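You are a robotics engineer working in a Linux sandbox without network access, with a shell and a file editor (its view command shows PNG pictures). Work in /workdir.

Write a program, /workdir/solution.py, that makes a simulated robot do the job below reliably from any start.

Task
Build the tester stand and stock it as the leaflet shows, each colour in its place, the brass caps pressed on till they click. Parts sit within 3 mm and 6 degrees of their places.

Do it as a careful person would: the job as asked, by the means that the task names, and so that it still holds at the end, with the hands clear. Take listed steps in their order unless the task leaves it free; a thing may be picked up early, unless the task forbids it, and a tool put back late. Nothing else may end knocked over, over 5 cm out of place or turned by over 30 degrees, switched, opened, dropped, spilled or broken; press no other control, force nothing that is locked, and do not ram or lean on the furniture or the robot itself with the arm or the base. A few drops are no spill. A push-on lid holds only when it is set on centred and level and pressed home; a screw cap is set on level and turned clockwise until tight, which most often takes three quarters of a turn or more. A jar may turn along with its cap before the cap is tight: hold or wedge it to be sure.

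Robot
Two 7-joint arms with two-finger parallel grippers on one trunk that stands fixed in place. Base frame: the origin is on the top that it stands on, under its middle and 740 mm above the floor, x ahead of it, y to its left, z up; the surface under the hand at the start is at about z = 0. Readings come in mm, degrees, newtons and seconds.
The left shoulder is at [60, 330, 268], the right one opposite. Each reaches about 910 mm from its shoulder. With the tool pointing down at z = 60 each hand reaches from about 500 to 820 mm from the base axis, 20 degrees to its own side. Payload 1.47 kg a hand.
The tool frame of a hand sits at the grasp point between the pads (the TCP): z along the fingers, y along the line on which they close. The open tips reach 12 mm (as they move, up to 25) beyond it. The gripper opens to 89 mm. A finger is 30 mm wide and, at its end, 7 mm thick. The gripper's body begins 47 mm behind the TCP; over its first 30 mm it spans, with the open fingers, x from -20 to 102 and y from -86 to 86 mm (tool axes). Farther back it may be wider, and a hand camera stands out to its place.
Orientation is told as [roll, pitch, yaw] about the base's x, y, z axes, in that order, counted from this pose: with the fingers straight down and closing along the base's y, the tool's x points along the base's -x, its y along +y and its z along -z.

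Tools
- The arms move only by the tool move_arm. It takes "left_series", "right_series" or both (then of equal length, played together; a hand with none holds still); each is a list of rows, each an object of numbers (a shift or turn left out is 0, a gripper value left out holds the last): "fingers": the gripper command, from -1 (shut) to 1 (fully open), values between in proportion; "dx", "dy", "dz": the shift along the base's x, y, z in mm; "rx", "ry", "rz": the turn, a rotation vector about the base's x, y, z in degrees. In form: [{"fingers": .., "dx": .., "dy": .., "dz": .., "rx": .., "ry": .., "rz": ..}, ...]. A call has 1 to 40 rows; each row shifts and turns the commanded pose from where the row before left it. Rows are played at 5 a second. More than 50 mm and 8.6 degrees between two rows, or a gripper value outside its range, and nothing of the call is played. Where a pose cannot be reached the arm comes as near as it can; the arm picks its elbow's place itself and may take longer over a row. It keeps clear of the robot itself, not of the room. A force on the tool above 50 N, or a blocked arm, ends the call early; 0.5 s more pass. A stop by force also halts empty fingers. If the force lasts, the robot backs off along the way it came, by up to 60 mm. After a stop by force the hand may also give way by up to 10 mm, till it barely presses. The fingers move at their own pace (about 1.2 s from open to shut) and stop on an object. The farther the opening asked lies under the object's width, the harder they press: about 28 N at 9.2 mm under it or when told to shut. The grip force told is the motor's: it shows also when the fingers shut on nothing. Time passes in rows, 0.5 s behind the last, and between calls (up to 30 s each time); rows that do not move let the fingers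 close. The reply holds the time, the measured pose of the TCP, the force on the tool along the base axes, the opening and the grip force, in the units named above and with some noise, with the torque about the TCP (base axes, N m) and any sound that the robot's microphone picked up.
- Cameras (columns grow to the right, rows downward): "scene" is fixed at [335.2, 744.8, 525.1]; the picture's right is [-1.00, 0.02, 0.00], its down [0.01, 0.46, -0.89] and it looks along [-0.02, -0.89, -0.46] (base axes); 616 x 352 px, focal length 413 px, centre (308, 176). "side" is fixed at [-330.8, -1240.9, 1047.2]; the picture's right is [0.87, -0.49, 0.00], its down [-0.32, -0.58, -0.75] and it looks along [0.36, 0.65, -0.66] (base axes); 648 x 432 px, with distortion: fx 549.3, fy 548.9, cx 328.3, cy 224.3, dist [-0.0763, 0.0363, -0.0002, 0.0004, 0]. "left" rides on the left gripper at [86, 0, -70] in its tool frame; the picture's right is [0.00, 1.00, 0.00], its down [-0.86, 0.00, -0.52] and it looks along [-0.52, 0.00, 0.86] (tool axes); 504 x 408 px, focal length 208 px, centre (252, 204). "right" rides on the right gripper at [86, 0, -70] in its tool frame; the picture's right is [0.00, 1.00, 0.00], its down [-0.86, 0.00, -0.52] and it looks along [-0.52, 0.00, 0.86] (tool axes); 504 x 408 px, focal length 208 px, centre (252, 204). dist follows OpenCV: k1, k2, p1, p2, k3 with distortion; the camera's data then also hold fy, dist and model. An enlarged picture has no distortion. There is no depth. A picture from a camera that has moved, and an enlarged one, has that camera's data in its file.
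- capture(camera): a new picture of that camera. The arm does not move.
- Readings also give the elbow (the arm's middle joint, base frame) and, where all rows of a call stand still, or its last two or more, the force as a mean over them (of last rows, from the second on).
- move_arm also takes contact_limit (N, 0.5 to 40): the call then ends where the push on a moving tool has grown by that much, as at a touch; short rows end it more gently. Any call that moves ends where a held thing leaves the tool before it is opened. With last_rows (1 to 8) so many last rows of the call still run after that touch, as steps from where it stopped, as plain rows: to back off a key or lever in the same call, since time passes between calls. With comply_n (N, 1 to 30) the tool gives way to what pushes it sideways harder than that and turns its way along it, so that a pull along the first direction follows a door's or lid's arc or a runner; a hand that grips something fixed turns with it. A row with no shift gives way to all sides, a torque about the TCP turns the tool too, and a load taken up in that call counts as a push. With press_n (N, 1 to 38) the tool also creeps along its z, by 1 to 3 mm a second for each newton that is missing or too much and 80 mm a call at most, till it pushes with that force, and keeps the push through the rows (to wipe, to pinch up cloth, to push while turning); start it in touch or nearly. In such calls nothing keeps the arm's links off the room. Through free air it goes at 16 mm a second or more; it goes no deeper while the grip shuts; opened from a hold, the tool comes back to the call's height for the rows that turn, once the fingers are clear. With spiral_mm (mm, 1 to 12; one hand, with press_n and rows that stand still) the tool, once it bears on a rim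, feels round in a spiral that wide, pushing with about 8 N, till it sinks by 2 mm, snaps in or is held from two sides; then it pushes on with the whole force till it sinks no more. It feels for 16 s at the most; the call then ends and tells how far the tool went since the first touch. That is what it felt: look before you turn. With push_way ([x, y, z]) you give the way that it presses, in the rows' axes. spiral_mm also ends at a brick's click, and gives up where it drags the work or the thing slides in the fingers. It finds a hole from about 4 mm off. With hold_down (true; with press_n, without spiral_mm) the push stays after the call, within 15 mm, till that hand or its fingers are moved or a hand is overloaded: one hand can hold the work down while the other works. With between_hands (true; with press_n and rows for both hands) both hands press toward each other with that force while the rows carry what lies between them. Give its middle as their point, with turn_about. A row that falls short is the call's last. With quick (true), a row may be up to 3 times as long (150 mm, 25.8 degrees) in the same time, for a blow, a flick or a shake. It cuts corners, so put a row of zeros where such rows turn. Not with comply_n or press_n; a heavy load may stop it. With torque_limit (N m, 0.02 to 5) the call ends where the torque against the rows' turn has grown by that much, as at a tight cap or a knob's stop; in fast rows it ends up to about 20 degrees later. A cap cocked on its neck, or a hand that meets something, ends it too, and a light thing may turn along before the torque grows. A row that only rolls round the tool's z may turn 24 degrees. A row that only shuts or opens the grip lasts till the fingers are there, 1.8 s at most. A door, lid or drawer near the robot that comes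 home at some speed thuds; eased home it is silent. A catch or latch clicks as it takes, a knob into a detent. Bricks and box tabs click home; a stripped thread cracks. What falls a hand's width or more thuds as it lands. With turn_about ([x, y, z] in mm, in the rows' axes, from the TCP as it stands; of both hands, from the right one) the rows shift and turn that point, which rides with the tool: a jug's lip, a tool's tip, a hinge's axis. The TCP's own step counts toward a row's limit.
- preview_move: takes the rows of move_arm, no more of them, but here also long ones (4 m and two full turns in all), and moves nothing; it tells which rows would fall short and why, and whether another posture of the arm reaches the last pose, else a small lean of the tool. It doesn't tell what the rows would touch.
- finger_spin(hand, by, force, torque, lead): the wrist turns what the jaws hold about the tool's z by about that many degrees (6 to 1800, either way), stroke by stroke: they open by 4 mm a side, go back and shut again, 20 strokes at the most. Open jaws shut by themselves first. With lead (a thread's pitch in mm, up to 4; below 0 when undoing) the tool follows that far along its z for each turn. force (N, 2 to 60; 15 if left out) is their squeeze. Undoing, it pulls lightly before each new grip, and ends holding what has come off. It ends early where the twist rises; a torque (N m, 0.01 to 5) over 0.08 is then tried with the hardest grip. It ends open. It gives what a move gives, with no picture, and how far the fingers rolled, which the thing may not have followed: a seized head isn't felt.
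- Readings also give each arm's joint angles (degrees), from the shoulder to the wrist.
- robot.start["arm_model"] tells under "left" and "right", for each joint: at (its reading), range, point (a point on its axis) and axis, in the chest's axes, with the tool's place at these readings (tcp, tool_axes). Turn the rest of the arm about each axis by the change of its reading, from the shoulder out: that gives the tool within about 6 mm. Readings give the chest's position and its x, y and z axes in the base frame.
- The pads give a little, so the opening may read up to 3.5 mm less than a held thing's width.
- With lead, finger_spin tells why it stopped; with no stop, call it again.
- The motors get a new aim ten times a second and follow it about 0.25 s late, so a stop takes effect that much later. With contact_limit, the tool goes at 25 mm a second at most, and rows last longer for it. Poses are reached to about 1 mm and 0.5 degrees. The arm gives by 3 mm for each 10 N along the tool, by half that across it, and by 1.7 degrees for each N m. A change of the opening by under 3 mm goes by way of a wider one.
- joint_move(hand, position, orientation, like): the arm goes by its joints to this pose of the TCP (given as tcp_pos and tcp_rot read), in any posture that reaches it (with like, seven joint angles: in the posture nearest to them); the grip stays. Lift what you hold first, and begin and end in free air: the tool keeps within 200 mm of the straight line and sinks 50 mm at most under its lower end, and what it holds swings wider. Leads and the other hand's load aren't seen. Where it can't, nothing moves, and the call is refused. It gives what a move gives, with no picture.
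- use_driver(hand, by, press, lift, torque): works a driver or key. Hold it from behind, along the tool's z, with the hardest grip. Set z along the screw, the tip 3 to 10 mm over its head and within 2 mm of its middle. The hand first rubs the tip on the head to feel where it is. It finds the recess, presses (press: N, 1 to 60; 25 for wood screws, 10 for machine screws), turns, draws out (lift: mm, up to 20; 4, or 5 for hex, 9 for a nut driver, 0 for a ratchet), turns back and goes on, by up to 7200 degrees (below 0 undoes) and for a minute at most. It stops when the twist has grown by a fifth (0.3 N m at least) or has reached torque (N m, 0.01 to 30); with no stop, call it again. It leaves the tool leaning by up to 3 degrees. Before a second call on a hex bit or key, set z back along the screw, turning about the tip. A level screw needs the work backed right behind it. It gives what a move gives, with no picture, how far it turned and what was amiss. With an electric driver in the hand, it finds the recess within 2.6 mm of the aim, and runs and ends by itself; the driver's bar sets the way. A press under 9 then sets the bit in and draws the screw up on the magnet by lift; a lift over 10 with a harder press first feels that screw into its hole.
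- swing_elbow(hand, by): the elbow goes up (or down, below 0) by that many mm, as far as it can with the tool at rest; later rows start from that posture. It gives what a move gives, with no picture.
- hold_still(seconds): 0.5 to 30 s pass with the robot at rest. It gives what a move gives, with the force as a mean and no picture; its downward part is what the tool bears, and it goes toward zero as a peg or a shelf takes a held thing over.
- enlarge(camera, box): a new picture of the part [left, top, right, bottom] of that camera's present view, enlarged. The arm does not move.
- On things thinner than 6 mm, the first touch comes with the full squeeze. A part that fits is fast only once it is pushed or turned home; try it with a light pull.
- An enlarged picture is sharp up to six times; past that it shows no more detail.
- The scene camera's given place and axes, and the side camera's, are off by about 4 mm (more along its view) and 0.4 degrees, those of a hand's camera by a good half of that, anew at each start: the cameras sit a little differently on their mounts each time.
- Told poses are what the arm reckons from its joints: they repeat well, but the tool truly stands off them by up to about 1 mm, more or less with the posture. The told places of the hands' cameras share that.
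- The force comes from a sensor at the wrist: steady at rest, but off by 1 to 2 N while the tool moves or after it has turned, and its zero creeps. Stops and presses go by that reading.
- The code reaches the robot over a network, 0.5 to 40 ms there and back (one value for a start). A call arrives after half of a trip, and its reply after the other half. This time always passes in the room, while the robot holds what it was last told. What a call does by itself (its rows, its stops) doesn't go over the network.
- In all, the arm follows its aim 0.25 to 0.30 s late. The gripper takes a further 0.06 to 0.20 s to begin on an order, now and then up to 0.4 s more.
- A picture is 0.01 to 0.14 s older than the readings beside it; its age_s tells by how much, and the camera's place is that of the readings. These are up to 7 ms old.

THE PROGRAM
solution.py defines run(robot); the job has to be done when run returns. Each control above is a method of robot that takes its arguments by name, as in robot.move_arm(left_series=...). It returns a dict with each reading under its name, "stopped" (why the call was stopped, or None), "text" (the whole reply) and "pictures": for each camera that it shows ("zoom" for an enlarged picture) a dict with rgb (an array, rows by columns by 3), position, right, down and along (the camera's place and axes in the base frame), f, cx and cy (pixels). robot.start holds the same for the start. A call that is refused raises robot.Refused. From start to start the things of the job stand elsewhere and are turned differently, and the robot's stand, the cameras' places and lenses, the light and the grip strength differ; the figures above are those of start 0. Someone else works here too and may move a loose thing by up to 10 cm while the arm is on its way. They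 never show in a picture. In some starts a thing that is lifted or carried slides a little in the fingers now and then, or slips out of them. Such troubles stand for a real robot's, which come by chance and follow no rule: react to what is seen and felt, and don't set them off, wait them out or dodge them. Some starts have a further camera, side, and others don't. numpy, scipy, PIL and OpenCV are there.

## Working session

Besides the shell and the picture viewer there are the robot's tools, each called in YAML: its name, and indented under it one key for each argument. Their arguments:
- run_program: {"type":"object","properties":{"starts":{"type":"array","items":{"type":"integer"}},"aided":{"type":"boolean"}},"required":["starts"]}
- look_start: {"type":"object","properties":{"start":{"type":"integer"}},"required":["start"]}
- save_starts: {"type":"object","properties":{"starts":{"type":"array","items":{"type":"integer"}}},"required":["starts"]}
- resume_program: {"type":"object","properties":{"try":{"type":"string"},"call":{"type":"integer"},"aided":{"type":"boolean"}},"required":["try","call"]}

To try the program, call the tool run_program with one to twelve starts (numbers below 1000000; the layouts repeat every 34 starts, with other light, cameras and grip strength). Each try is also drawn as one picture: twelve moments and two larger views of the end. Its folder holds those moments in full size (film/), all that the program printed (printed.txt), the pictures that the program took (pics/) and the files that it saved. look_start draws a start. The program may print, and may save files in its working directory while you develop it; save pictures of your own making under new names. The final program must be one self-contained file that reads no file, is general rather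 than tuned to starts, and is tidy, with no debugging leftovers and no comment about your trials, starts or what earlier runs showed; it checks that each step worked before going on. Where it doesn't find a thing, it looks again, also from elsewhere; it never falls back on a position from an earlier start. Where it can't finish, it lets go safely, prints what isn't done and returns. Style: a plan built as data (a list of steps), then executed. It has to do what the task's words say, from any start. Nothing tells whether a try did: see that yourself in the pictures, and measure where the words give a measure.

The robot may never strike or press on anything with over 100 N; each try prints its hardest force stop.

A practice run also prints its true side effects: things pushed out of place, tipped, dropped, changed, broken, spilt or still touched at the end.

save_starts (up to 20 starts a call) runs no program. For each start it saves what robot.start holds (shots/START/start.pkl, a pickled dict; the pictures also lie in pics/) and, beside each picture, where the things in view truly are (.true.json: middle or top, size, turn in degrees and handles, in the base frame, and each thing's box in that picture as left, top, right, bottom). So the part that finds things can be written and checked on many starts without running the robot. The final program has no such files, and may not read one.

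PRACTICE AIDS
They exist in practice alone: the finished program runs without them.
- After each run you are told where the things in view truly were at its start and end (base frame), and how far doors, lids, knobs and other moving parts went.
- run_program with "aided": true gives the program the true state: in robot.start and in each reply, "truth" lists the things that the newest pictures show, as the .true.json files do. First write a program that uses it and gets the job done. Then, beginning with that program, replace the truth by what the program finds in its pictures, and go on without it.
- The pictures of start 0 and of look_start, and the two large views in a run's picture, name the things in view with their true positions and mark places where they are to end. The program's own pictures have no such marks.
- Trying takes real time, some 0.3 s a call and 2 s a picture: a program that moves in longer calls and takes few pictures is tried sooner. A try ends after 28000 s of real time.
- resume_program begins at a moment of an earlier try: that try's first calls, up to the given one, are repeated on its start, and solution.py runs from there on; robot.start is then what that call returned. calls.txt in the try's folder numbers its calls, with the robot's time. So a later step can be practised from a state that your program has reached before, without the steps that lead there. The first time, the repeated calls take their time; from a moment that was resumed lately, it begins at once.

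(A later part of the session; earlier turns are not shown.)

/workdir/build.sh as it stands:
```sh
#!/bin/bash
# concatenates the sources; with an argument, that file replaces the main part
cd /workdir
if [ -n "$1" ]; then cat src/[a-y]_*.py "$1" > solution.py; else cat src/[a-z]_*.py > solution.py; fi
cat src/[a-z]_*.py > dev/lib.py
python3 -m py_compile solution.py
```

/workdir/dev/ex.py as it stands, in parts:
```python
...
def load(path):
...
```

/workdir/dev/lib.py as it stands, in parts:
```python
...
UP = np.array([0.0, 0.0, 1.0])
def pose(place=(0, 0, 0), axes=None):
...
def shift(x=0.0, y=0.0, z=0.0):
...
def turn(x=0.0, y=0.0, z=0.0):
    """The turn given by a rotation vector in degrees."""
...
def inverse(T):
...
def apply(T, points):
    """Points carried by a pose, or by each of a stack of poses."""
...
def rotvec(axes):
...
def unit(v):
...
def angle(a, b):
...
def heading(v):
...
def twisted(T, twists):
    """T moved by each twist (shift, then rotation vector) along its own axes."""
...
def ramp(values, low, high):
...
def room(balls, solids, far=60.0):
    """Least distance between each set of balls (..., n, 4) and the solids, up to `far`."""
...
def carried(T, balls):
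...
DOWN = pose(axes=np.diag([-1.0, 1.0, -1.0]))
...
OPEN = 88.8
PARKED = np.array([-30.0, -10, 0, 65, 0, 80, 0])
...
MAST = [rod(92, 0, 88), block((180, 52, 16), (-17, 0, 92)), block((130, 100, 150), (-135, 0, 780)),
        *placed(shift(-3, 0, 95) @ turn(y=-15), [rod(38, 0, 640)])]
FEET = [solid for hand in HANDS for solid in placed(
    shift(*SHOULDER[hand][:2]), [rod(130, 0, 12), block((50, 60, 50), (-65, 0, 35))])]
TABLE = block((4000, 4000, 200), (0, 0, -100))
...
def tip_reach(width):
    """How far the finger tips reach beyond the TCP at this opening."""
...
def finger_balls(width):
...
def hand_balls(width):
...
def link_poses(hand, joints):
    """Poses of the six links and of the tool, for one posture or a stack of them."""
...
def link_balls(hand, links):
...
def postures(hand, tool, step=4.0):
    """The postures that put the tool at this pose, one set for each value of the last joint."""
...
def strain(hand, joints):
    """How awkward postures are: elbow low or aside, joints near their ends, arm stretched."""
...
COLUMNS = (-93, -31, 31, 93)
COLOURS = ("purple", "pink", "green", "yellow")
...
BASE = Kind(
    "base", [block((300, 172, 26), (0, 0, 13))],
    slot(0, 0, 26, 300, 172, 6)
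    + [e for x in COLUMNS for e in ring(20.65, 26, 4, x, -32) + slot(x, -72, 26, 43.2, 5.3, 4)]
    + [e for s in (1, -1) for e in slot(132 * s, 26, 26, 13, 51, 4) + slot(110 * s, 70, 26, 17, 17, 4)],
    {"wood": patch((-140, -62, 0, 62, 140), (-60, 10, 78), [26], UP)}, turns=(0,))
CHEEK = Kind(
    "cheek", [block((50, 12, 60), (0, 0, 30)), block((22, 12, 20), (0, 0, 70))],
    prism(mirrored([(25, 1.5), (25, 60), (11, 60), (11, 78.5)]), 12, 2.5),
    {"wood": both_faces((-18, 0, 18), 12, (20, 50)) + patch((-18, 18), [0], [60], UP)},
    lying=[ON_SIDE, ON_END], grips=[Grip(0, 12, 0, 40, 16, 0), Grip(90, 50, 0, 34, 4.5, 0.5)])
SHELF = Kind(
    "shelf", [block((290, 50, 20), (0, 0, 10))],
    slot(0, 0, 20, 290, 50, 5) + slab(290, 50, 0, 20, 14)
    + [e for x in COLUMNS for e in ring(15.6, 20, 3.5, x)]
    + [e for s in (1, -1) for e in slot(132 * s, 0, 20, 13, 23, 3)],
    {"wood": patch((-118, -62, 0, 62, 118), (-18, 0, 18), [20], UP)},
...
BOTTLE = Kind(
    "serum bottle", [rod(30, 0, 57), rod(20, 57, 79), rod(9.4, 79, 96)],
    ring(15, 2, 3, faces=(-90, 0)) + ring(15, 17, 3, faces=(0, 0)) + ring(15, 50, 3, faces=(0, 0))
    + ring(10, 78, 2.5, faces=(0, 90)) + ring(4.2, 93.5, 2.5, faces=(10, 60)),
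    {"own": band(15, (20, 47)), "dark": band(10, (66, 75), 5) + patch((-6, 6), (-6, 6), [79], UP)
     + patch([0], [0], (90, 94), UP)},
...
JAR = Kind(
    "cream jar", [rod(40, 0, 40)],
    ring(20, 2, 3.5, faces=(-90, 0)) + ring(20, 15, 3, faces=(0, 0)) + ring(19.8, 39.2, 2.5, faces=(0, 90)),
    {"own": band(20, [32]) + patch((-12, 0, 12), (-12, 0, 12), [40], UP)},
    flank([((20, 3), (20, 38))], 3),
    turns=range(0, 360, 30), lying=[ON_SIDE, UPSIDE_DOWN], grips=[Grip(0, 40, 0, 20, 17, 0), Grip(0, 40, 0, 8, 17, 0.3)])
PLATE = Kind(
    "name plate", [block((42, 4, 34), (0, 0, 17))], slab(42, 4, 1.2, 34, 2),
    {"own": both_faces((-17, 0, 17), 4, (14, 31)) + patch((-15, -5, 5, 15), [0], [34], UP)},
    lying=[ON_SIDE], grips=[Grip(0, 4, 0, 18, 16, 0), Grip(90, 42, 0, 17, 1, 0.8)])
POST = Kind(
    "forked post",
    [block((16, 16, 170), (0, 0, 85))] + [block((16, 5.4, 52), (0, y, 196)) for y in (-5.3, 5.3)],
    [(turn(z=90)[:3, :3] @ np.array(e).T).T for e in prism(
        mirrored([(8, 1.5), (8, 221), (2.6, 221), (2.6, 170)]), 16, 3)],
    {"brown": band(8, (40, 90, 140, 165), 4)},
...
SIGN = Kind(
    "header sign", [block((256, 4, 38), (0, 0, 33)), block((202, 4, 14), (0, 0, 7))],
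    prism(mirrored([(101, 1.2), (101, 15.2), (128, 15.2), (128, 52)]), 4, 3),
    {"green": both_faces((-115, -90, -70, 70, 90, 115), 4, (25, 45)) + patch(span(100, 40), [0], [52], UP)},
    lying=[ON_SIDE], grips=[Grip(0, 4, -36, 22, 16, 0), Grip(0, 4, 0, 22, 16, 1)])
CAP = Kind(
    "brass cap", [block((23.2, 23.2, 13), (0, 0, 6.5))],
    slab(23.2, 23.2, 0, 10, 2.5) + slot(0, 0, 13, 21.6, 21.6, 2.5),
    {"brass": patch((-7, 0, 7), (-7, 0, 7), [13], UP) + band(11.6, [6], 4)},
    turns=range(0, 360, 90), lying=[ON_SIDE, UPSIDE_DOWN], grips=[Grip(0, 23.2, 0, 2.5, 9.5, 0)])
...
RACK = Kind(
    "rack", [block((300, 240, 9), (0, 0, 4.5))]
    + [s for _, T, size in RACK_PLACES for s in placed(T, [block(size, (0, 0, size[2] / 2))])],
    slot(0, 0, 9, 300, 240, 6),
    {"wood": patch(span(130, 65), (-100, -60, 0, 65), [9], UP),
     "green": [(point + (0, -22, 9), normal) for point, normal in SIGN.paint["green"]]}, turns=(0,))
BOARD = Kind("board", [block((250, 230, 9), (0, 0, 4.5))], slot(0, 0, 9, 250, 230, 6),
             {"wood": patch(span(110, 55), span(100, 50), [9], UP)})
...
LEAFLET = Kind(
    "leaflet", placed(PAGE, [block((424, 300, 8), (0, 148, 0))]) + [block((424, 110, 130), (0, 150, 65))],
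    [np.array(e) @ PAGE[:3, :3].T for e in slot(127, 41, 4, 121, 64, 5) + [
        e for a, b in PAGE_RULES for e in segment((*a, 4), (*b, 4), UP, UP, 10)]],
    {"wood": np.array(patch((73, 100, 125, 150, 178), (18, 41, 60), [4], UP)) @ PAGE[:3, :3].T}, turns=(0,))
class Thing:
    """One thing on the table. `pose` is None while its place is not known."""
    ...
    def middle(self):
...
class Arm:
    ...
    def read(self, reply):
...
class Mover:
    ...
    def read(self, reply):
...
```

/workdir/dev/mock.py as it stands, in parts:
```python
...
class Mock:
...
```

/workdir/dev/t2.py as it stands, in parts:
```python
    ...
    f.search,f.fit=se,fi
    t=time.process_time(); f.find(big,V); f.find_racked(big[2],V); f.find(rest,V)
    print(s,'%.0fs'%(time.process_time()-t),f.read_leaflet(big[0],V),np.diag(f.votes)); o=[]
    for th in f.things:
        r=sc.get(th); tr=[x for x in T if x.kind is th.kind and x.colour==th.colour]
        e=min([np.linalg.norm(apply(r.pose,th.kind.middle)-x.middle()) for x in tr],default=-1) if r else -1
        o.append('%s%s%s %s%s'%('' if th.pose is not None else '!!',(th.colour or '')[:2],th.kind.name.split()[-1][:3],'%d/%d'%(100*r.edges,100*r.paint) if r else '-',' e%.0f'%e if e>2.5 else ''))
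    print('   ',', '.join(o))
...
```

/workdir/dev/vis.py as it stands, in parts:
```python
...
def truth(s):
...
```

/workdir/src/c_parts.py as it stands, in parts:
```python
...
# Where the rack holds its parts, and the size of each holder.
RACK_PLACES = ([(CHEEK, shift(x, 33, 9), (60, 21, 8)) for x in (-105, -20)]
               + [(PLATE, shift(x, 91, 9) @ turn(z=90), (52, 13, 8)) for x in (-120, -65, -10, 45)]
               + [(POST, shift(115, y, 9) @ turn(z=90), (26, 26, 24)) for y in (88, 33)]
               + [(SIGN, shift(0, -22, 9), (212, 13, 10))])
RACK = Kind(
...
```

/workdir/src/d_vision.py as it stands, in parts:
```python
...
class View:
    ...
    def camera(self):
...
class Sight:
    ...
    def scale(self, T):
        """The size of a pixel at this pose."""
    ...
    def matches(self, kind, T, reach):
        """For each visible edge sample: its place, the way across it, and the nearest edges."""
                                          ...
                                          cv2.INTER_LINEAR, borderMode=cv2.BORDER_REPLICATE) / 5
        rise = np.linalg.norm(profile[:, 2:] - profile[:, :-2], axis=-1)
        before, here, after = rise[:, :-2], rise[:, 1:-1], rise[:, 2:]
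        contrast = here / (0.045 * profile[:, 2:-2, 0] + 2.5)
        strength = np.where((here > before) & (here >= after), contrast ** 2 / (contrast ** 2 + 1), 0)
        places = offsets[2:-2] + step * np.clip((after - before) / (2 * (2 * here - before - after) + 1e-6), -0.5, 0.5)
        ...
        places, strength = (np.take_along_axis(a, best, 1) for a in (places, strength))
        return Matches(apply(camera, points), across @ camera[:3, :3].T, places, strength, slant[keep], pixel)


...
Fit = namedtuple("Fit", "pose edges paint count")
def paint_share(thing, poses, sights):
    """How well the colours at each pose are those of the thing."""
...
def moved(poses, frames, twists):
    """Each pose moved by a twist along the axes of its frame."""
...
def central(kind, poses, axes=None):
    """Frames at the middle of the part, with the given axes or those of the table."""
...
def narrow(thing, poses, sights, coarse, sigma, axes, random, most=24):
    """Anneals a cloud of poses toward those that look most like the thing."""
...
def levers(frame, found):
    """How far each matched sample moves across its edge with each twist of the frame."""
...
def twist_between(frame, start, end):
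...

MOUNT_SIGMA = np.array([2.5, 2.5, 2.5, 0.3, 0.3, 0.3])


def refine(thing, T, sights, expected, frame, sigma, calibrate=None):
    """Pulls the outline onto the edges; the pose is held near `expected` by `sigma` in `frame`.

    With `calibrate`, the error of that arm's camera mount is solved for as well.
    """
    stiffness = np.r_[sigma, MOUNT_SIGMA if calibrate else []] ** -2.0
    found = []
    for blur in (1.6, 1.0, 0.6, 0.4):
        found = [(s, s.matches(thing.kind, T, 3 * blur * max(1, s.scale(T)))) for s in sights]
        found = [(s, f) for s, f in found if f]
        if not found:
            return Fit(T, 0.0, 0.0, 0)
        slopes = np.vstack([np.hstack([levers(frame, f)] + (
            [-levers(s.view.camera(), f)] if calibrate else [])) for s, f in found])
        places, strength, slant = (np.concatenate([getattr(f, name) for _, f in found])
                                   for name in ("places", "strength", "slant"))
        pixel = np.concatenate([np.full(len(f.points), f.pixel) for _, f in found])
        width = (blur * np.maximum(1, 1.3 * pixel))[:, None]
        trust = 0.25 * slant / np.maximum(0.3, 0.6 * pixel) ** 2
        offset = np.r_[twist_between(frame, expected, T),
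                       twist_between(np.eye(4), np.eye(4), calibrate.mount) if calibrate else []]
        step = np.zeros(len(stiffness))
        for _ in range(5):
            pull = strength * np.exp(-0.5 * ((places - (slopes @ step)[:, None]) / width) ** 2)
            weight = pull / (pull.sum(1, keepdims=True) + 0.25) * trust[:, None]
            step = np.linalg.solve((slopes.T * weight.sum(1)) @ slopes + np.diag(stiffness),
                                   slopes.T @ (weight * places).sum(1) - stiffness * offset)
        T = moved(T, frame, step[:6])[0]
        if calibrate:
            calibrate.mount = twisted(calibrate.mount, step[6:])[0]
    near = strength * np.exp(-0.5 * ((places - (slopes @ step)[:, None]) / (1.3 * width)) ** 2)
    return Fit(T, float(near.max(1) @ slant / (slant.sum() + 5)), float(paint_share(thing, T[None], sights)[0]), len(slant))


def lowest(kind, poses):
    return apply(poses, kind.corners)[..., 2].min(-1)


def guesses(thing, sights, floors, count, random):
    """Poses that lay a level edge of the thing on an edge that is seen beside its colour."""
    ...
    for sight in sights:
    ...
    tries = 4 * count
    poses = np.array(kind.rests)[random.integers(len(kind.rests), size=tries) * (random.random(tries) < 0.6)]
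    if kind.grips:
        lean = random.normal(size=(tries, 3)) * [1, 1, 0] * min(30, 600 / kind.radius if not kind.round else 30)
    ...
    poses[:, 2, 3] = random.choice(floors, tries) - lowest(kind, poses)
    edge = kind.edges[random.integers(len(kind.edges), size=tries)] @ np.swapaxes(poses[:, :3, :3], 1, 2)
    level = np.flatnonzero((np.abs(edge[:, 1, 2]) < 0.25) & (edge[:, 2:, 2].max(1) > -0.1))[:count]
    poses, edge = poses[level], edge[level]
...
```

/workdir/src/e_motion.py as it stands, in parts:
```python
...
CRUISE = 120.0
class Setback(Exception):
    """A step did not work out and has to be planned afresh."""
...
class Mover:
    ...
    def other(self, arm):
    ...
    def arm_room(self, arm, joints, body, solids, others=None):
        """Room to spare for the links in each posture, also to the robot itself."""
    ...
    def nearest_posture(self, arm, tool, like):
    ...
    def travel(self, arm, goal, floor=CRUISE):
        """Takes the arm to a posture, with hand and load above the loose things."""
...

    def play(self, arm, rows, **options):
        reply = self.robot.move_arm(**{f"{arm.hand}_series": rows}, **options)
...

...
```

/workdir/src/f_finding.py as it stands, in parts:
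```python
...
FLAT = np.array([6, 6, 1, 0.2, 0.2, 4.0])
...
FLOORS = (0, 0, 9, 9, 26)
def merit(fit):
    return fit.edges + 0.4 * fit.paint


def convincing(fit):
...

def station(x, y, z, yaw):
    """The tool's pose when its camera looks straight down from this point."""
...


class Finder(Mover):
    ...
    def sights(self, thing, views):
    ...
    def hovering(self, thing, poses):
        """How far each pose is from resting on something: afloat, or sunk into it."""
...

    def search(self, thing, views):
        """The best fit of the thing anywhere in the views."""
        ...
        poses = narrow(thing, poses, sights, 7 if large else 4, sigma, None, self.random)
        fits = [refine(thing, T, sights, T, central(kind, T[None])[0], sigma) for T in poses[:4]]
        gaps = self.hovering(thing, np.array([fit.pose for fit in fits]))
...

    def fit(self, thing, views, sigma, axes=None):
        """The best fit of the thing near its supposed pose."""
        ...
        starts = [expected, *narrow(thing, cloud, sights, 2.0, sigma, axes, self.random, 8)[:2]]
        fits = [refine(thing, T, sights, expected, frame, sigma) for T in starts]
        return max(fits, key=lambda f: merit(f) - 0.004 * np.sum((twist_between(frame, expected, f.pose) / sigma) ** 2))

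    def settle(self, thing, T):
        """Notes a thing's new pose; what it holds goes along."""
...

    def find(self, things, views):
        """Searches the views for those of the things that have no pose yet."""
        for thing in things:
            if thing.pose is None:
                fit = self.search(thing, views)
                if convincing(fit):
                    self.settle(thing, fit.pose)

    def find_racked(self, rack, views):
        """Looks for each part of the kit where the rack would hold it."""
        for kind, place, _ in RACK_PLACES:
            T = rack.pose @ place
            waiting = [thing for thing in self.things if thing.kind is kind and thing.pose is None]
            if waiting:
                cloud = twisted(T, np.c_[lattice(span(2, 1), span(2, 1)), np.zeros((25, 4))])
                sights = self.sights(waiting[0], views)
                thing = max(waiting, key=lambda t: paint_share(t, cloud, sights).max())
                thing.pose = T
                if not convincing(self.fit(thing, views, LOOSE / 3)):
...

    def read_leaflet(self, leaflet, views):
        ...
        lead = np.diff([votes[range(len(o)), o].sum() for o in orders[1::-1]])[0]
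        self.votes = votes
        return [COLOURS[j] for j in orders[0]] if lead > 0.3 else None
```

```bash
cd /workdir && python3 - <<'E'
p='src/d_vision.py'; s=open(p).read()
a=s.index('MOUNT_SIGMA = '); b=s.index('def lowest(')
s=s[:a]+'''MOUNT_SIGMA = np.array([2.5, 2.5, 2.5, 0.3, 0.3, 0.3])

# A thing's pose starts at `pose` and is held near `expected` by `sigma`, along the axes of `frame`.
Prior = namedtuple("Prior", "thing pose sights expected frame sigma")


def refine(priors, arms=()):
    """Pulls the outlines of things onto the edges seen; also solves for these arms' camera mounts."""
    stiffness = np.concatenate([p.sigma for p in priors] + [MOUNT_SIGMA] * len(arms)) ** -2.0
    poses = [p.pose for p in priors]
    for blur in (1.6, 1.0, 0.6, 0.4):
        found = [(p, s.view, s.matches(p.thing.kind, T, 3 * blur * max(1, s.scale(T))))
                 for p, T in zip(priors, poses) for s in p.sights]
        found = [item for item in found if item[2]]
        if not found:
            return [Fit(T, 0.0, 0.0, 0) for T in poses]
        slopes = np.vstack([np.hstack([levers(p.frame, f) * (p is owner) for p in priors]
                                      + [levers(view.camera(), f) * -int(arm is view.arm) for arm in arms])
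                            for owner, view, f in found])
        places, strength, slant, pixel = (np.concatenate([getattr(f, name) for *_, f in found])
                                          for name in ("places", "strength", "slant", "pixel"))
        width = blur * np.maximum(1, 1.3 * pixel)[:, None]
        trust = 0.25 * slant / np.maximum(0.3, 0.6 * pixel) ** 2
        offset = np.concatenate([twist_between(p.frame, p.expected, T) for p, T in zip(priors, poses)]
                                + [twist_between(np.eye(4), np.eye(4), arm.mount) for arm in arms])
        step = np.zeros(len(stiffness))
        for _ in range(5):
            pull = strength * np.exp(-0.5 * ((places - (slopes @ step)[:, None]) / width) ** 2)
            weight = pull / (pull.sum(1, keepdims=True) + 0.25) * trust[:, None]
            step = np.linalg.solve((slopes.T * weight.sum(1)) @ slopes + np.diag(stiffness),
                                   slopes.T @ (weight * places).sum(1) - stiffness * offset)
        twists = step.reshape(-1, 6)
        poses = [moved(T, p.frame, twist)[0] for p, T, twist in zip(priors, poses, twists)]
        for arm, twist in zip(arms, twists[len(priors):]):
            arm.mount = twisted(arm.mount, twist)[0]
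    near = (strength * np.exp(-0.5 * ((places - (slopes @ step)[:, None]) / (1.3 * width)) ** 2)).max(1)
    shares = [slant * np.concatenate([np.full(len(f.points), p is owner) for owner, _, f in found]) for p in priors]
    return [Fit(T, near @ share / (share.sum() + 5), paint_share(p.thing, T[None], p.sights)[0], share.sum())
            for p, T, share in zip(priors, poses, shares)]


'''+s[b:]
s=s.replace("places, strength, slant[keep], pixel)","places, strength,\n                       slant[keep], np.full(len(points), pixel))")
open(p,'w').write(s)
p='src/f_finding.py'; s=open(p).read()
s=s.replace("fits = [refine(thing, T, sights, T, central(kind, T[None])[0], sigma) for T in poses[:4]]","fits = [refine([Prior(thing, T, sights, T, central(kind, T[None])[0], sigma)])[0] for T in poses[:4]]")
s=s.replace("fits = [refine(thing, T, sights, expected, frame, sigma) for T in starts]","fits = [refine([Prior(thing, T, sights, expected, frame, sigma)])[0] for T in starts]")
a=s.index('    def find(self'); b=s.index('    def find_racked')
s=s[:a]+'''    def find(self, things, views):
        """Searches the views for those of the things that have no pose yet."""
        for thing in things * 3:
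            if thing.pose is None:
                fit = self.search(thing, views)
                if convincing(fit):
                    self.settle(thing, fit.pose)

    def calibrate(self, things, views):
        """Finds how the cameras sit on their mounts from several views of flat things."""
        things = [thing for thing in things if thing.pose is not None]
        for _ in range(2 if things else 0):
            level = [pose(t.pose[:3, 3] * [1, 1, 0]) @ turn(z=heading(t.pose[:3, 0])) for t in things]
            priors = [Prior(t, T, self.sights(t, views), T, T, FLAT * [1, 1, 0.3, 0.3, 0.3, 1]) for t, T in zip(things, level)]
            for thing, fit in zip(things, refine(priors, list(self.arms.values()))):
                self.settle(thing, fit.pose)

'''+s[b:]
open(p,'w').write(s)
p='dev/t2.py'; s=open(p).read()
s=s.replace("f.find(big,V); f.find_racked","f.arms={v.arm.hand:v.arm for v in V}; f.find(big[1:2],V); f.calibrate(big[1:],V); f.find(big,V); f.calibrate(big[1:],V); print(*[twist_between(np.eye(4),np.eye(4),a.mount) for a in f.arms.values()]); f.find_racked")
open(p,'w').write(s)
E
./build.sh
(python3 dev/t2.py 0 3 7 8 > /tmp/a.txt 2>&1 &  python3 dev/t2.py 10 11 12 13 > /tmp/b.txt 2>&1; wait; cat /tmp/a.txt /tmp/b.txt)
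```

```text
[ 0.56  0.74 -5.47 -0.18  0.06 -0.11] [-0.99  1.64  0.7   0.07 -0.17 -0.02]
0 30s ['purple', 'pink', 'green', 'yellow'] [0.87 0.89 0.94 0.98]
    lea 56/97, bas 56/97 e3, rac 66/78, boa 55/93, che 54/92, che 60/92, pos 63/84, pos 65/88, sig 70/84, pupla 77/78, pipla 73/79, grpla 64/90, yepla 81/61, she 84/95, pubot 43/70, pibot 55/74, grbot 53/87, yebot 59/72, pujar 64/97, pijar 62/96, grjar 57/96, yejar 62/68, cap 71/92, cap 69/85
[-0.26 -0.31 -1.85  0.01 -0.01  0.04] [-2.   -1.32 -3.01  0.1  -0.03  0.06]
3 30s ['purple', 'pink', 'green', 'yellow'] [0.88 0.94 0.94 0.98]
    lea 68/97, bas 60/95 e5, rac 59/75, boa 68/95, che 67/94, che 67/93, pos 74/82, pos 76/87, sig 81/79, pupla 81/89, pipla 82/76, grpla 77/93, yepla 81/58, she 91/97, pubot 56/45, pibot 38/50 e34, grbot 55/79, yebot 53/86, pujar 66/97, pijar 71/97, grjar 63/86, yejar 63/89, cap 70/93, cap 69/95
[-0.56  1.01 -4.65 -0.08 -0.2  -0.06] [ 0.59  0.5  -2.57 -0.23 -0.1  -0.18]
7 31s ['purple', 'pink', 'green', 'yellow'] [0.85 0.91 0.93 0.98]
    lea 62/97, bas 59/97, rac 59/78, boa 74/92, che 64/93, che 69/93, pos 64/89, pos 71/91, sig 77/80, pupla 78/83, pipla 76/79, grpla 68/90, yepla 79/54, she 87/97, pubot 59/89, pibot 61/77, grbot 58/74, yebot 51/59, pujar 68/91, pijar 71/97, grjar 61/87, yejar 71/95, cap 72/94, cap 68/95
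[ 0.27  0.63  0.04 -0.09  0.02 -0.01] [-0.31 -0.71  0.86  0.15  0.15 -0.16]
8 30s ['purple', 'pink', 'green', 'yellow'] [0.89 0.95 0.94 0.99]
    lea 70/97, bas 67/96, rac 66/71, boa 71/86, che 60/91, che 66/94, pos 63/83, pos 59/89, sig 69/80, pupla 67/86, pipla 68/81, grpla 54/87, yepla 72/36, she 80/97, pubot 49/50, pibot 47/77, grbot 55/64, yebot 49/75, pujar 49/84, pijar 67/96, grjar 64/95, yejar 41/91, cap 73/94, cap 74/80
[ 0.86 -0.16 -2.6   0.09 -0.22 -0.02] [-0.49  0.44 -4.91  0.09  0.08  0.17]
10 30s ['purple', 'pink', 'green', 'yellow'] [0.87 0.9  0.94 0.98]
    lea 64/97, bas 76/95 e5, rac 65/79, boa 69/86, che 65/93, che 63/93, pos 69/90, pos 71/91, sig 77/81, pupla 72/87, pipla 78/82, grpla 71/87, yepla 82/52, she 86/97, pubot 68/74, pibot 51/84, grbot 58/80, yebot 60/76, pujar 66/91, pijar 45/90 e10, grjar 69/91, yejar 69/89, cap 69/93, cap 78/84
[ 0.35  2.64 -2.01 -0.24 -0.03 -0.09] [ 1.44 -1.25 -2.48 -0.03  0.01  0.03]
11 29s ['purple', 'pink', 'green', 'yellow'] [0.8  0.85 0.83 0.93]
    lea 61/97, bas 49/97 e4, rac 65/79, boa 65/90, che 47/92, che 56/92, pos 53/84, pos 57/89, sig 57/79, pupla 66/78, pipla 66/80, grpla 59/88, yepla 72/61, she 79/94, pubot 50/62, pibot 64/93, grbot 49/73, yebot 49/46, pujar 60/96, pijar 62/97, grjar 61/93, yejar 62/82, cap 69/90, cap 68/92
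[-1.25  0.77 -3.55 -0.17 -0.08  0.07] [-0.83  0.28 -4.67 -0.21  0.11  0.16]
12 32s ['purple', 'pink', 'green', 'yellow'] [0.87 0.94 0.88 0.97]
    lea 62/98, bas 61/97, rac 59/69, boa 57/89, che 50/92, che 58/92, pos 56/72, pos 57/86, sig 58/69, pupla 65/88, pipla 64/79, grpla 46/87, yepla 72/55, she 71/97, pubot 50/80, pibot 47/45, grbot 54/79, yebot 49/70, pujar 62/94 e3, pijar 55/94, grjar 62/96 e3, yejar 61/82, cap 68/90, cap 68/91
[ 1.39 -0.26 -3.64 -0.13 -0.17  0.03] [-1.28  0.64  1.85  0.12  0.02 -0.35]
13 30s ['purple', 'pink', 'green', 'yellow'] [0.85 0.9  0.96 0.98]
    lea 67/97, bas 61/95, rac 70/78, boa 70/94, che 58/94, che 66/94, pos 64/91, pos 69/89, sig 68/82, pupla 71/93, pipla 74/79, grpla 67/89, yepla 80/66, she 85/96, pubot 58/80, pibot 53/76, grbot 61/68, yebot 60/48, pujar 66/97, pijar 70/97, grjar 70/97, yejar 69/71, cap 73/93, cap 72/95
```

```bash
cd /workdir && cat > dev/t4.py <<'E'
from vis import *
np.set_printoptions(suppress=True,precision=1,linewidth=160)
for s in (0,3,7,8,10,11,12,13):
    W=pickle.load(open(f'dev/world{s}.pkl','rb')); T=truth(s); o=[]
    for n,c,P in W:
        tr=[x for x in T if x.kind.name==n and x.colour==c]
        if tr and P is not None:
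            d=[apply(P,x.kind.middle)-x.middle() for x in tr]; d=min(d,key=np.linalg.norm); o.append((n,c,d,angle(P[:3,2],UP)))
    print(s,'base',o[0][2],'mean others',np.median([x[2] for x in o[1:]],0),'jars',np.median([x[2] for x in o if 'jar' in x[0]],0),'bot',np.median([x[2] for x in o if 'bot' in x[0]],0),[(x[:2],x[2],round(x[3])) for x in o[1:] if np.linalg.norm(x[2])>4])
E
python3 dev/t4.py; python3 -c "
import cv2
a=cv2.imread('/workdir/dev/ov3.png'); b=cv2.imread('/workdir/dev/ov10.png')
import numpy as np
cv2.imwrite('/workdir/m.png',np.vstack([a[:408,:1008],b[:408,:1008]]))"
```

```text
0 base [0.2 0.1 0.1] mean others [ 0.5  2.1 -0.1] jars [ 0.2 -0.1 -0.1] bot [ 0.5 -0.5  0.2] []
3 base [ 0.2 -0.1  0.3] mean others [-0.2  2.9 -0.3] jars [-0.4  0.2  0.2] bot [-0.5 -0.3  0.4] [(('serum bottle', 'pink'), array([-5.9, -8.5, 32.8]), 21)]
7 base [ 0.6 -0.4  0.2] mean others [ 0.9  2.7 -0. ] jars [0.7 0.  0.4] bot [ 0.2  0.2 -0.1] []
8 base [ 0.7 -0.2  0.1] mean others [0.3 2.8 0.3] jars [ 0.4  0.3 -0.1] bot [ 0.7  0.3 -0.3] []
10 base [0.5 0.1 0.1] mean others [ 0.1  2.9 -0. ] jars [0.5 0.4 1.7] bot [0.7 0.6 0.1] [(('cream jar', 'pink'), array([-1.1,  4.8,  8.4]), 117)]
11 base [-0.8 -1.   0.4] mean others [-1.3  2.6 -0.1] jars [-0.2  0.3 -0.4] bot [ 0.2  0.2 -1.2] []
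12 base [-0.6  0.3 -0.1] mean others [-0.5  3.3  0.1] jars [-0.9  0.1  2.1] bot [-0.4  0.7  0.3] []
13 base [ 0.4 -0.1  0.4] mean others [ 0.7  2.7 -0.3] jars [ 0.2 -0.   0.5] bot [ 0.5 -0.3 -0.4] []
```

View /workdir/m.png

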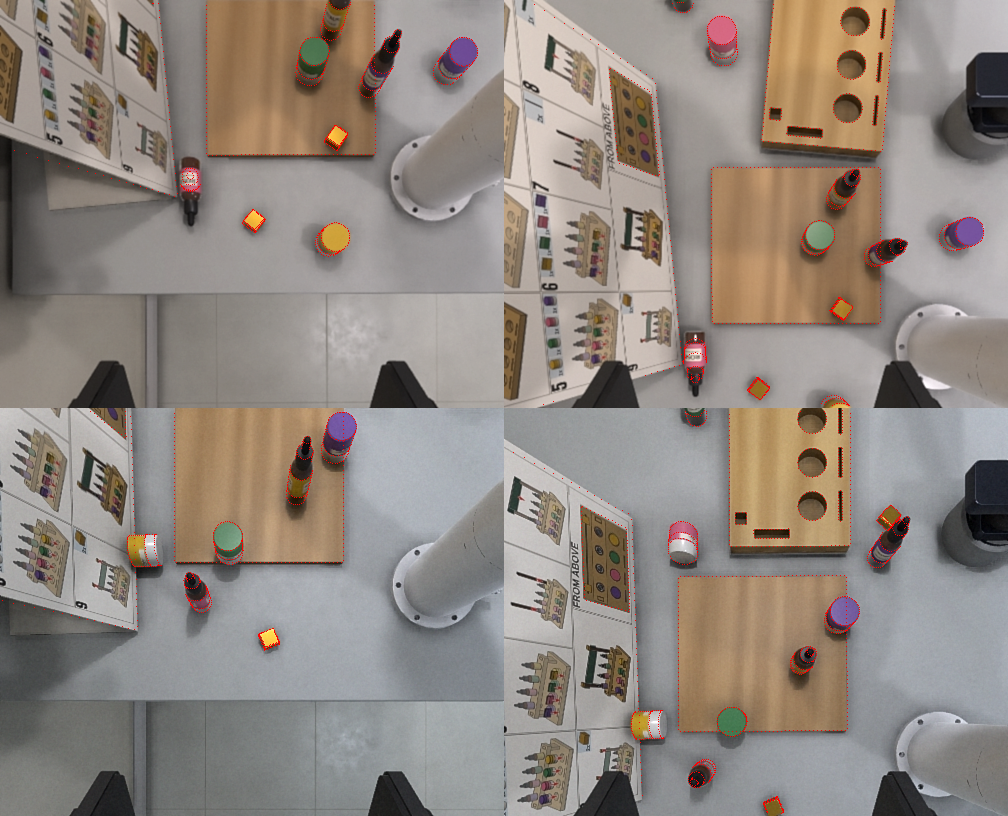

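```bash
cd /workdir && python3 - <<'E'
p='src/c_parts.py'; s=open(p).read()
s=s.replace("shift(x, 33, 9)","shift(x, 30, 9)").replace("shift(x, 91, 9)","shift(x, 88, 9)").replace("for y in (88, 33)","for y in (85, 30)").replace("shift(0, -22, 9)","shift(0, -25, 9)").replace("(0, -22, 9)","(0, -25, 9)")
open(p,'w').write(s)
p='src/d_vision.py'; s=open(p).read()
s=s.replace("def guesses(thing, sights, floors, count, random):","def guesses(thing, sights, rest, floors, count, random):")
s=s.replace("    poses = np.array(kind.rests)[random.integers(len(kind.rests), size=tries) * (random.random(tries) < 0.6)]\n","    poses = np.tile(rest, (tries, 1, 1))\n")
s=s.replace("""    edge = kind.edges[random.integers(len(kind.edges), size=tries)] @ np.swapaxes(poses[:, :3, :3], 1, 2)
""","""    edges = np.array([*kind.edges, *(((r, 0, z), UP, UP, UP) for r, z, _, _ in kind.flanks)])
    edge = edges[random.integers(len(edges), size=tries)] @ np.swapaxes(poses[:, :3, :3], 1, 2)
""")
open(p,'w').write(s)
p='src/f_finding.py'; s=open(p).read()
a=s.index('    def search('); b=s.index('    def fit(')
s=s[:a]+'''    def candidates(self, thing, sights, rest):
        """Fits of the thing anywhere in sight, lying about as `rest` says."""
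        kind = thing.kind
        large = kind.radius > 100
        poses = guesses(thing, sights, rest, FLOORS if kind.grips else FLOORS[:1], 12000 if large else 6000, self.random)
        poses = poses[self.hovering(thing, poses) < (9.5 if large else 4)] if len(poses) else poses
        sigma = np.array([50, 50, 2, 30, 30, 30.0]) if kind.grips else FLAT * [8, 8, 1, 1, 1, 8]
        for T in narrow(thing, poses, sights, 7 if large else 4, sigma, None, self.random)[:3] if len(poses) else ():
            fit, = refine([Prior(thing, T, sights, T, central(kind, T[None])[0], sigma)])
            yield fit._replace(edges=fit.edges - 0.02 * max(self.hovering(thing, fit.pose[None])[0] - 3, 0))

    def search(self, thing, views):
        """The best fit of the thing anywhere in the views."""
        sights, fits = self.sights(thing, views), []
        for rest in (thing.kind.rests * 5)[:5]:
            fits += self.candidates(thing, sights, rest)
            if any(fit.edges > 0.45 and merit(fit) > 0.75 and angle(fit.pose[2, :3], rest[2, :3]) < 8 for fit in fits):
                break
        return max(fits, key=merit, default=None)

'''+s[b:]
s=s.replace("for thing in things * 3:","for thing in things:")
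open(p,'w').write(s)
p='dev/t2.py'; s=open(p).read()
s=s.replace("apply(r.pose,th.kind.middle)","apply(r.pose if th.pose is None else th.pose,th.kind.middle)").replace("print(*[twist_between(np.eye(4),np.eye(4),a.mount) for a in f.arms.values()]); ","")
s=s.replace("        o.append(","        if th.pose is None or e>2.5 or r.edges<.5 or angle(th.pose[:3,2],UP)>6: o.append(").replace("' e%.0f'%e if e>2.5 else ''","(' e%.0f'%e if e>2.5 else '')+' t%d'%angle(r.pose[:3,2],UP)")
open(p,'w').write(s)
E
./build.sh
(python3 dev/t2.py 0 3 7 8 > /tmp/a.txt 2>&1 &  python3 dev/t2.py 10 11 12 13 > /tmp/b.txt 2>&1; wait; cat /tmp/a.txt /tmp/b.txt)
```

```text
0 31s ['purple', 'pink', 'green', 'yellow'] [0.91 0.9  0.93 0.98]
    pubot 42/68 t0, cap 69/85 t6
3 29s ['purple', 'pink', 'green', 'yellow'] [0.88 0.94 0.94 0.98]
    pibot 73/90 t89
7 40s ['purple', 'pink', 'green', 'yellow'] [0.86 0.87 0.92 0.98]
    pubot 58/93 t52
8 34s ['purple', 'pink', 'green', 'yellow'] [0.92 0.94 0.94 0.99]
    pubot 48/51 t0, pibot 47/76 t0, grbot 54/62 e4 t8, yebot 49/76 t1, yejar 63/82 t57
10 30s ['purple', 'pink', 'green', 'yellow'] [0.85 0.9  0.96 0.98]
    pijar 65/94 t90, yejar 70/86 t90
11 48s ['purple', 'pink', 'green', 'yellow'] [0.78 0.83 0.83 0.94]
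    che 47/92 t0, she 79/94 t13, pibot 64/93 t45, grbot 49/72 t0, cap 70/90 t6
12 34s ['purple', 'pink', 'green', 'yellow'] [0.87 0.93 0.87 0.97]
    grpla 46/87 t0, !!pibot 75/0 e259 t70, yebot 48/67 t0, pujar 62/94 e3 t0, grjar 62/96 e3 t2, cap 69/90 t7, cap 68/91 t6
13 30s ['purple', 'pink', 'green', 'yellow'] [0.88 0.97 0.95 0.98]
    pujar 66/97 t19, cap 72/95 t9
```

```bash
cd /workdir && ls runs/013_start3/pics | head -30 | tr '\n' ' '; df -h . | tail -1; python3 - <<'E'
p='src/f_finding.py'; s=open(p).read()
s=s.replace("    return fit.edges + 0.4 * fit.paint\n","    return fit.edges * ramp(fit.paint, -0.1, 0.3) + 0.4 * fit.paint\n")
s=s.replace("                    self.settle(thing, fit.pose)\n\n    def calibrate","                    self.settle(thing, righted(thing.kind, fit.pose))\n\n    def calibrate")
s=s.replace('''def station(''','''def righted(kind, T):
    """The pose stood upright, if so small a part is that near to upright that it must be."""
    if kind.radius > 100 or angle(T[:3, 2], UP) > 10:
        return T
    return moved(T, central(kind, T[None])[0], np.r_[0, 0, 0, np.degrees(np.cross(T[:3, 2], UP))])[0]


def station(''')
s=s.replace("        self.votes = votes\n","")
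open(p,'w').write(s)

p='src/e_motion.py'; s=open(p).read()
a=s.index('    def play(')
s=s[:a]+'''    def play(self, arm, steps, width=None, **options):
        """Plays steps (shift, rotation vector); the jaws set out for `width` with the first."""
        rows = [dict(zip(("dx", "dy", "dz", "rx", "ry", "rz"), map(float, step))) for step in steps]
        if width is not None:
            rows[0]["fingers"] = float(np.clip(2 * width / OPEN - 1, -1, 1))
        for step in steps:
            arm.aim = pose(arm.aim[:3, 3] + step[:3], (turn(*step[3:]) @ arm.aim)[:3, :3])
        reply = self.read(self.robot.move_arm(**{f"{arm.hand}_series": rows}, **options))
        if reply["stopped"] or "press_n" in options:
            arm.aim = arm.tool
        return reply

    def glide(self, arm, tool, stride=30.0, **options):
        """Takes the tool straight to a pose; tells whether it got there without a stop."""
        change = np.r_[tool[:3, 3] - arm.aim[:3, 3], rotvec(tool @ inverse(arm.aim))]
        count = max(np.linalg.norm(change[:3]) / stride, np.linalg.norm(change[3:]) / 6, 1)
        count = min(int(np.ceil(count)), 40)
        return not self.play(arm, [change / count] * count, **options)["stopped"]

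    def climb(self, arm, strides, **options):
        """Moves the tool up, or down, by each of the strides."""
        return self.play(arm, np.outer(strides, [0, 0, 1, 0, 0, 0]), **options)

    def jaws(self, arm, width):
        self.play(arm, np.zeros((1, 6)), width)

    def hover_height(self, arm, tool):
        """How far above this pose the hand and its load are clear of everything."""
        lifts = np.arange(0, 300, 10.0)
        balls = carried(np.array([shift(z=lift) @ tool for lift in lifts]), arm.body())
        clear = (room(balls, self.solids()) > 33) & ((balls[..., 2] - balls[..., 3]).min(1) > CRUISE + 3)
        return lifts[np.argmax(clear) if clear.any() else -1]

    def hover(self, arm, tool, like):
        """Takes the arm to a place above a pose of the tool, in a posture near `like`."""
        joints = self.nearest_posture(arm, shift(z=self.hover_height(arm, tool)) @ tool, like)
        if joints is None:
            raise Setback(f"out of the {arm.hand} arm's reach")
        self.travel(arm, joints)

    def rise(self, arm):
        """Lifts the hand straight up till it is free to travel, gently at first."""
        height = self.hover_height(arm, arm.tool)
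        if height:
            strides = np.diff(np.minimum(np.cumsum([0, 4, 8, 12, 16] + [25] * 12), height))
            self.climb(arm, strides[strides > 0])


'''
open(p,'w').write(s)
E
cat > src/g_grasping.py <<'E'
# ---------------------------------------------------------------- choosing a grasp

TILTS = (0, 15, -15, 30, -30, 45, -45, 60, -60, 75, -75)
PAD = 15.5
PICK_GAP, RELEASE_GAP = 16.0, 9.0

# `hold` is the part's pose in the tool frame, `part` its pose on the table.
Grasp = namedtuple("Grasp", "cost width hold")
Reach = namedtuple("Reach", "cost part joints")
Choice = namedtuple("Choice", "cost arm grasp pick place")


def grasps(kind):
    """The ways to hold a part, best first; the hand may lean about its closing line."""
    out = []
    for grip, tilt in itertools.product(kind.grips, TILTS):
        sine, cosine = np.sin(np.radians(tilt)), np.cos(np.radians(tilt))
        ahead = (grip.reach - PAD * cosine) * np.clip(tilt / 45, -1, 1)
        tool = (turn(z=grip.across) @ shift(grip.x - ahead, 0, grip.tip + PAD * abs(sine))
                @ turn(y=tilt) @ DOWN @ shift(z=-tip_reach(grip.width)))
        out.append(Grasp(grip.cost + (tilt / 40) ** 2 + abs(tilt) / 100, grip.width, inverse(tool)))
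    return sorted(out, key=lambda grasp: grasp.cost)


def alike(kind, T):
    """All poses in which the part looks as it does at T."""
    if kind.round and angle(T[:3, 2], UP) > 3:
        level = unit(np.cross(UP, T[:3, 2]))
        T = pose(T[:3, 3], np.c_[np.cross(level, T[:3, 2]), level, T[:3, 2]])
    return [T @ turn(z=twist) for twist in kind.turns]


class Planner(Finder):
    """Finds a hand, a grasp and postures that take a thing from where it is to a goal."""

    def approaches(self, thing, grasp, poses, gap):
        """Those poses of the thing at which the open hand can come straight down on it."""
        poses = np.array(poses)
        tools = np.array([shift(z=lift) @ poses @ inverse(grasp.hold) for lift in (0, 8, 25, 50, 80, 120)])
        balls = np.vstack([hand_balls(grasp.width + gap), finger_balls(grasp.width)])
        clear = room(carried(tools, balls), self.solids(thing) + MAST + FEET + [TABLE], 15.0)
        own = room(carried(np.linalg.inv(poses) @ tools, hand_balls(grasp.width + gap)), thing.kind.solids, 5.0)
        free = (clear[0] > 1.2) & (clear[1:].min(0) > 2) & (own.min(0) > 1) & (tools[0, :, 2, 2] < -0.2)
        cost = 2 * ramp(clear[1:].min(0), 10, 2) + ramp(tools[0, :, 2, 2], -0.75, -0.25)
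        return sorted(zip(cost[free], poses[free]), key=lambda option: option[0])

    def reach(self, arm, thing, grasp, approaches, bound):
        """The approach that suits the arm best, if it costs less than the bound."""
        body = np.vstack([hand_balls(grasp.width + PICK_GAP), carried(grasp.hold, thing.kind.balls)])
        parked = link_poses(self.other(arm).hand, PARKED)
        others = np.vstack([*link_balls(self.other(arm).hand, parked), carried(parked[-1], hand_balls(OPEN))])
        solids, best = self.solids(thing), None
        options = []
        for cost, part in approaches:
            joints = postures(arm.hand, part @ inverse(grasp.hold), 5.0)
            if len(joints):
                costs = cost + strain(arm.hand, joints)
                order = np.argsort(costs)[:24]
                options.append((costs[order], part, joints[order]))
        for costs, part, joints in sorted(options, key=lambda option: option[0][0]):
            if costs[0] > bound:
                break
            spare = self.arm_room(arm, joints, body, solids, others)
            costs = np.where(spare > 0, costs + ramp(spare, 20, 0), np.inf)
            cost, low = costs.min(), joints[np.argmin(costs)]
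            high = self.nearest_posture(arm, shift(z=110) @ part @ inverse(grasp.hold), low)
            if (cost < bound and high is not None and np.abs(high - low).max() < 45
                    and self.arm_room(arm, high, body, solids, others) > 0):
                best, bound = Reach(cost, part, low), cost
        return best

    def choose(self, thing, goal, arms=None):
        """The best way to take the thing to the goal in one go, or None."""
        best, bound = None, 16.0
        for grasp in grasps(thing.kind):
            if grasp.cost + 1.2 > bound:
                break
            picks = self.approaches(thing, grasp, alike(thing.kind, thing.pose), PICK_GAP)
            places = picks and self.approaches(thing, grasp, alike(thing.kind, goal), RELEASE_GAP)
            for arm in (arms or self.arms.values()) if places else ():
                cost = grasp.cost + 0.4 * (np.abs(self.other(arm).joints - PARKED).max() > 12)
                pick = self.reach(arm, thing, grasp, picks, bound - cost - 0.3)
                place = pick and self.reach(arm, thing, grasp, places, bound - cost - pick.cost)
                if place:
                    bound = cost + pick.cost + place.cost
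                    best = Choice(bound, arm, grasp, pick, place)
        return best


E
./build.sh; cat > dev/t5.py <<'E'
from vis import *
from mock import Mock
np.set_printoptions(suppress=True,precision=0,linewidth=160)
K={k.name:k for k in (LEAFLET,BASE,RACK,BOARD,CHEEK,POST,SIGN,PLATE,SHELF,BOTTLE,JAR,CAP)}
def world(s):
    o=[]
    for n,c,T in pickle.load(open(f'/workdir/dev/world{s}.pkl','rb')):
        t=Thing(K[n],c); t.pose=T; o.append(t)
    return o
SEATS=[(CHEEK,None,shift(x,26,10)@turn(z=90)) for x in(-132,132)]+[(SHELF,None,shift(0,26,70))]+[(k,c,shift(x,y,z)) for k,y,z in((BOTTLE,26,75),(JAR,-32,10),(PLATE,-72,14)) for x,c in zip(COLUMNS,COLOURS)]+[(POST,None,shift(x,70,4)) for x in(-110,110)]+[(SIGN,None,shift(0,70,160))]+[(CAP,None,shift(x,70,216)) for x in(-110,110)]
if __name__=='__main__':
  for s in map(int,sys.argv[1:]):
    p=Planner(Mock(s)); p.things=world(s); base=p.things[1]; o=[]; t0=time.process_time()
    for k,c,S in SEATS:
        th=[t for t in p.things if t.kind is k and t.colour==c and not t.holder][0]
        if th.pose is None: continue
        ch=p.choose(th,base.pose@S)
        nm=(c or '')[:2]+k.name.split()[-1][:3]
        if ch: o.append('%s %s%.1f t%d'%(nm,ch.arm.hand[0],ch.cost,round(np.degrees(np.arctan2(ch.grasp.hold[0,2],-ch.grasp.hold[2,2])))))
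        else: o.append('!!'+nm)
        th.pose=base.pose@S; th.holder=base
    print(s,'%.0fs'%(time.process_time()-t0),', '.join(o))
E
sed -i 's/,np.diag(f.votes))/)/' dev/t2.py; (python3 dev/t2.py 12 >/dev/null; python3 dev/t5.py 12 0 3 > /tmp/a.txt 2>&1 &  python3 dev/t5.py 7 8 10 11 13 > /tmp/b.txt 2>&1; wait; cat /tmp/a.txt /tmp/b.txt)
```

```text
000_left.json 000_left.png 000_right.json 000_right.png 000_scene.json 000_scene.png 000_side.json 000_side.png 006_scene.json 006_scene.png 008_zoom.json 008_zoom.png 011_zoom.json 011_zoom.png 014_zoom.json 014_zoom.png 016_zoom.json 016_zoom.png 021_zoom.json 021_zoom.png 023_zoom.json 023_zoom.png 026_zoom.json 026_zoom.png 028_zoom.json 028_zoom.png /dev/vda        252G  1.8G   80G   3% /
12 1s che l1.0 t0, che r0.7 t0, she r0.7 t0, pubot l1.0 t0, pibot l0.8 t0, grbot l0.7 t0, yebot l0.8 t0, pujar r1.6 t-15, pijar l1.6 t-15, grjar l1.6 t-15, yejar l1.6 t-15, pupla l1.5 t0, pipla l2.1 t-15, grpla l2.1 t-15, yepla l2.1 t15, pos r0.6 t0, pos r0.8 t0, sig r0.6 t0, cap l4.1 t-30, cap r2.0 t15
0 2s che r2.0 t30, che r0.7 t0, she r0.9 t0, pubot r1.1 t15, pibot l0.7 t0, grbot l0.7 t0, yebot r0.7 t0, pujar r4.3 t45, pijar r2.3 t-30, grjar r1.9 t-15, yejar r1.7 t-15, pupla r2.5 t-30, pipla r2.7 t-30, grpla r3.0 t-30, yepla r2.1 t15, pos r0.6 t0, pos r0.5 t0, sig r0.5 t0, cap r2.0 t-15, cap l2.3 t-30
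3 2s che r1.9 t-15, che r1.6 t15, she r1.0 t15, pubot l1.9 t-15, !!pibot, grbot r0.6 t0, yebot l1.0 t0, pujar l2.4 t30, pijar r1.7 t-15, grjar l2.0 t-15, yejar r4.7 t-45, pupla r2.6 t0, pipla l3.7 t-15, grpla r2.8 t-30, yepla r3.6 t-30, pos r0.6 t0, pos r0.6 t0, sig r0.6 t0, cap l1.9 t-15, cap r2.0 t-15
7 2s che r1.3 t-15, che r0.6 t0, she r0.6 t0, pubot l2.7 t-45, pibot r0.8 t0, grbot l0.7 t0, yebot l1.0 t15, pujar r4.3 t-15, pijar l2.1 t-15, grjar l1.6 t-15, yejar l2.1 t-30, pupla r2.7 t-30, pipla r4.3 t45, grpla r2.8 t-30, yepla r1.8 t-15, pos r0.8 t0, pos r0.6 t0, sig r0.6 t0, cap l2.0 t-15, cap l1.9 t15
8 2s che l1.3 t0, che l0.7 t0, she r0.6 t0, pubot l1.1 t-15, pibot l0.6 t0, grbot l0.6 t0, yebot l1.2 t0, pujar l4.5 t-15, pijar l4.1 t-15, grjar l3.0 t-15, yejar l2.6 t-15, pupla l3.9 t45, pipla l2.8 t-30, grpla l2.9 t-30, yepla r2.1 t15, pos l0.6 t0, pos l0.7 t0, sig l0.7 t0, cap r2.0 t-15, cap l2.3 t-30
10 1s che r1.4 t15, che r0.8 t0, she r0.6 t0, pubot l0.9 t0, pibot l0.6 t0, grbot r0.6 t0, yebot r0.7 t0, pujar l1.0 t-15, pijar l3.4 t-30, grjar l1.7 t-15, !!yejar, pupla r2.2 t0, pipla r2.7 t-15, grpla r2.7 t30, yepla r2.6 t-30, pos r0.6 t0, pos r0.6 t0, sig r0.6 t0, cap l1.8 t-15, cap r1.9 t-15
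11 1s che r1.3 t0, che r0.5 t0, she r0.7 t0, pubot l0.7 t0, pibot l2.6 t-30, grbot r0.7 t0, yebot r1.0 t-15, pujar r1.1 t-15, pijar r1.9 t-15, grjar r2.0 t-15, yejar r1.8 t-15, pupla r1.3 t0, pipla r2.5 t-30, grpla r2.7 t-30, yepla r2.8 t-15, pos r0.6 t0, pos r0.5 t0, sig r0.6 t0, cap r1.8 t-15, cap r2.0 t-15
13 1s che r1.3 t15, che r0.8 t0, she r0.8 t0, pubot r0.6 t0, pibot l0.6 t0, grbot r0.7 t0, yebot l0.9 t15, pujar l1.0 t-15, pijar l1.7 t-15, grjar l1.9 t-15, yejar l2.8 t-15, pupla r2.2 t0, pipla r2.9 t-30, grpla r2.8 t30, yepla r2.6 t30, pos r0.6 t0, pos r0.5 t0, sig r0.5 t0, cap l1.9 t-15, cap l1.9 t15
```

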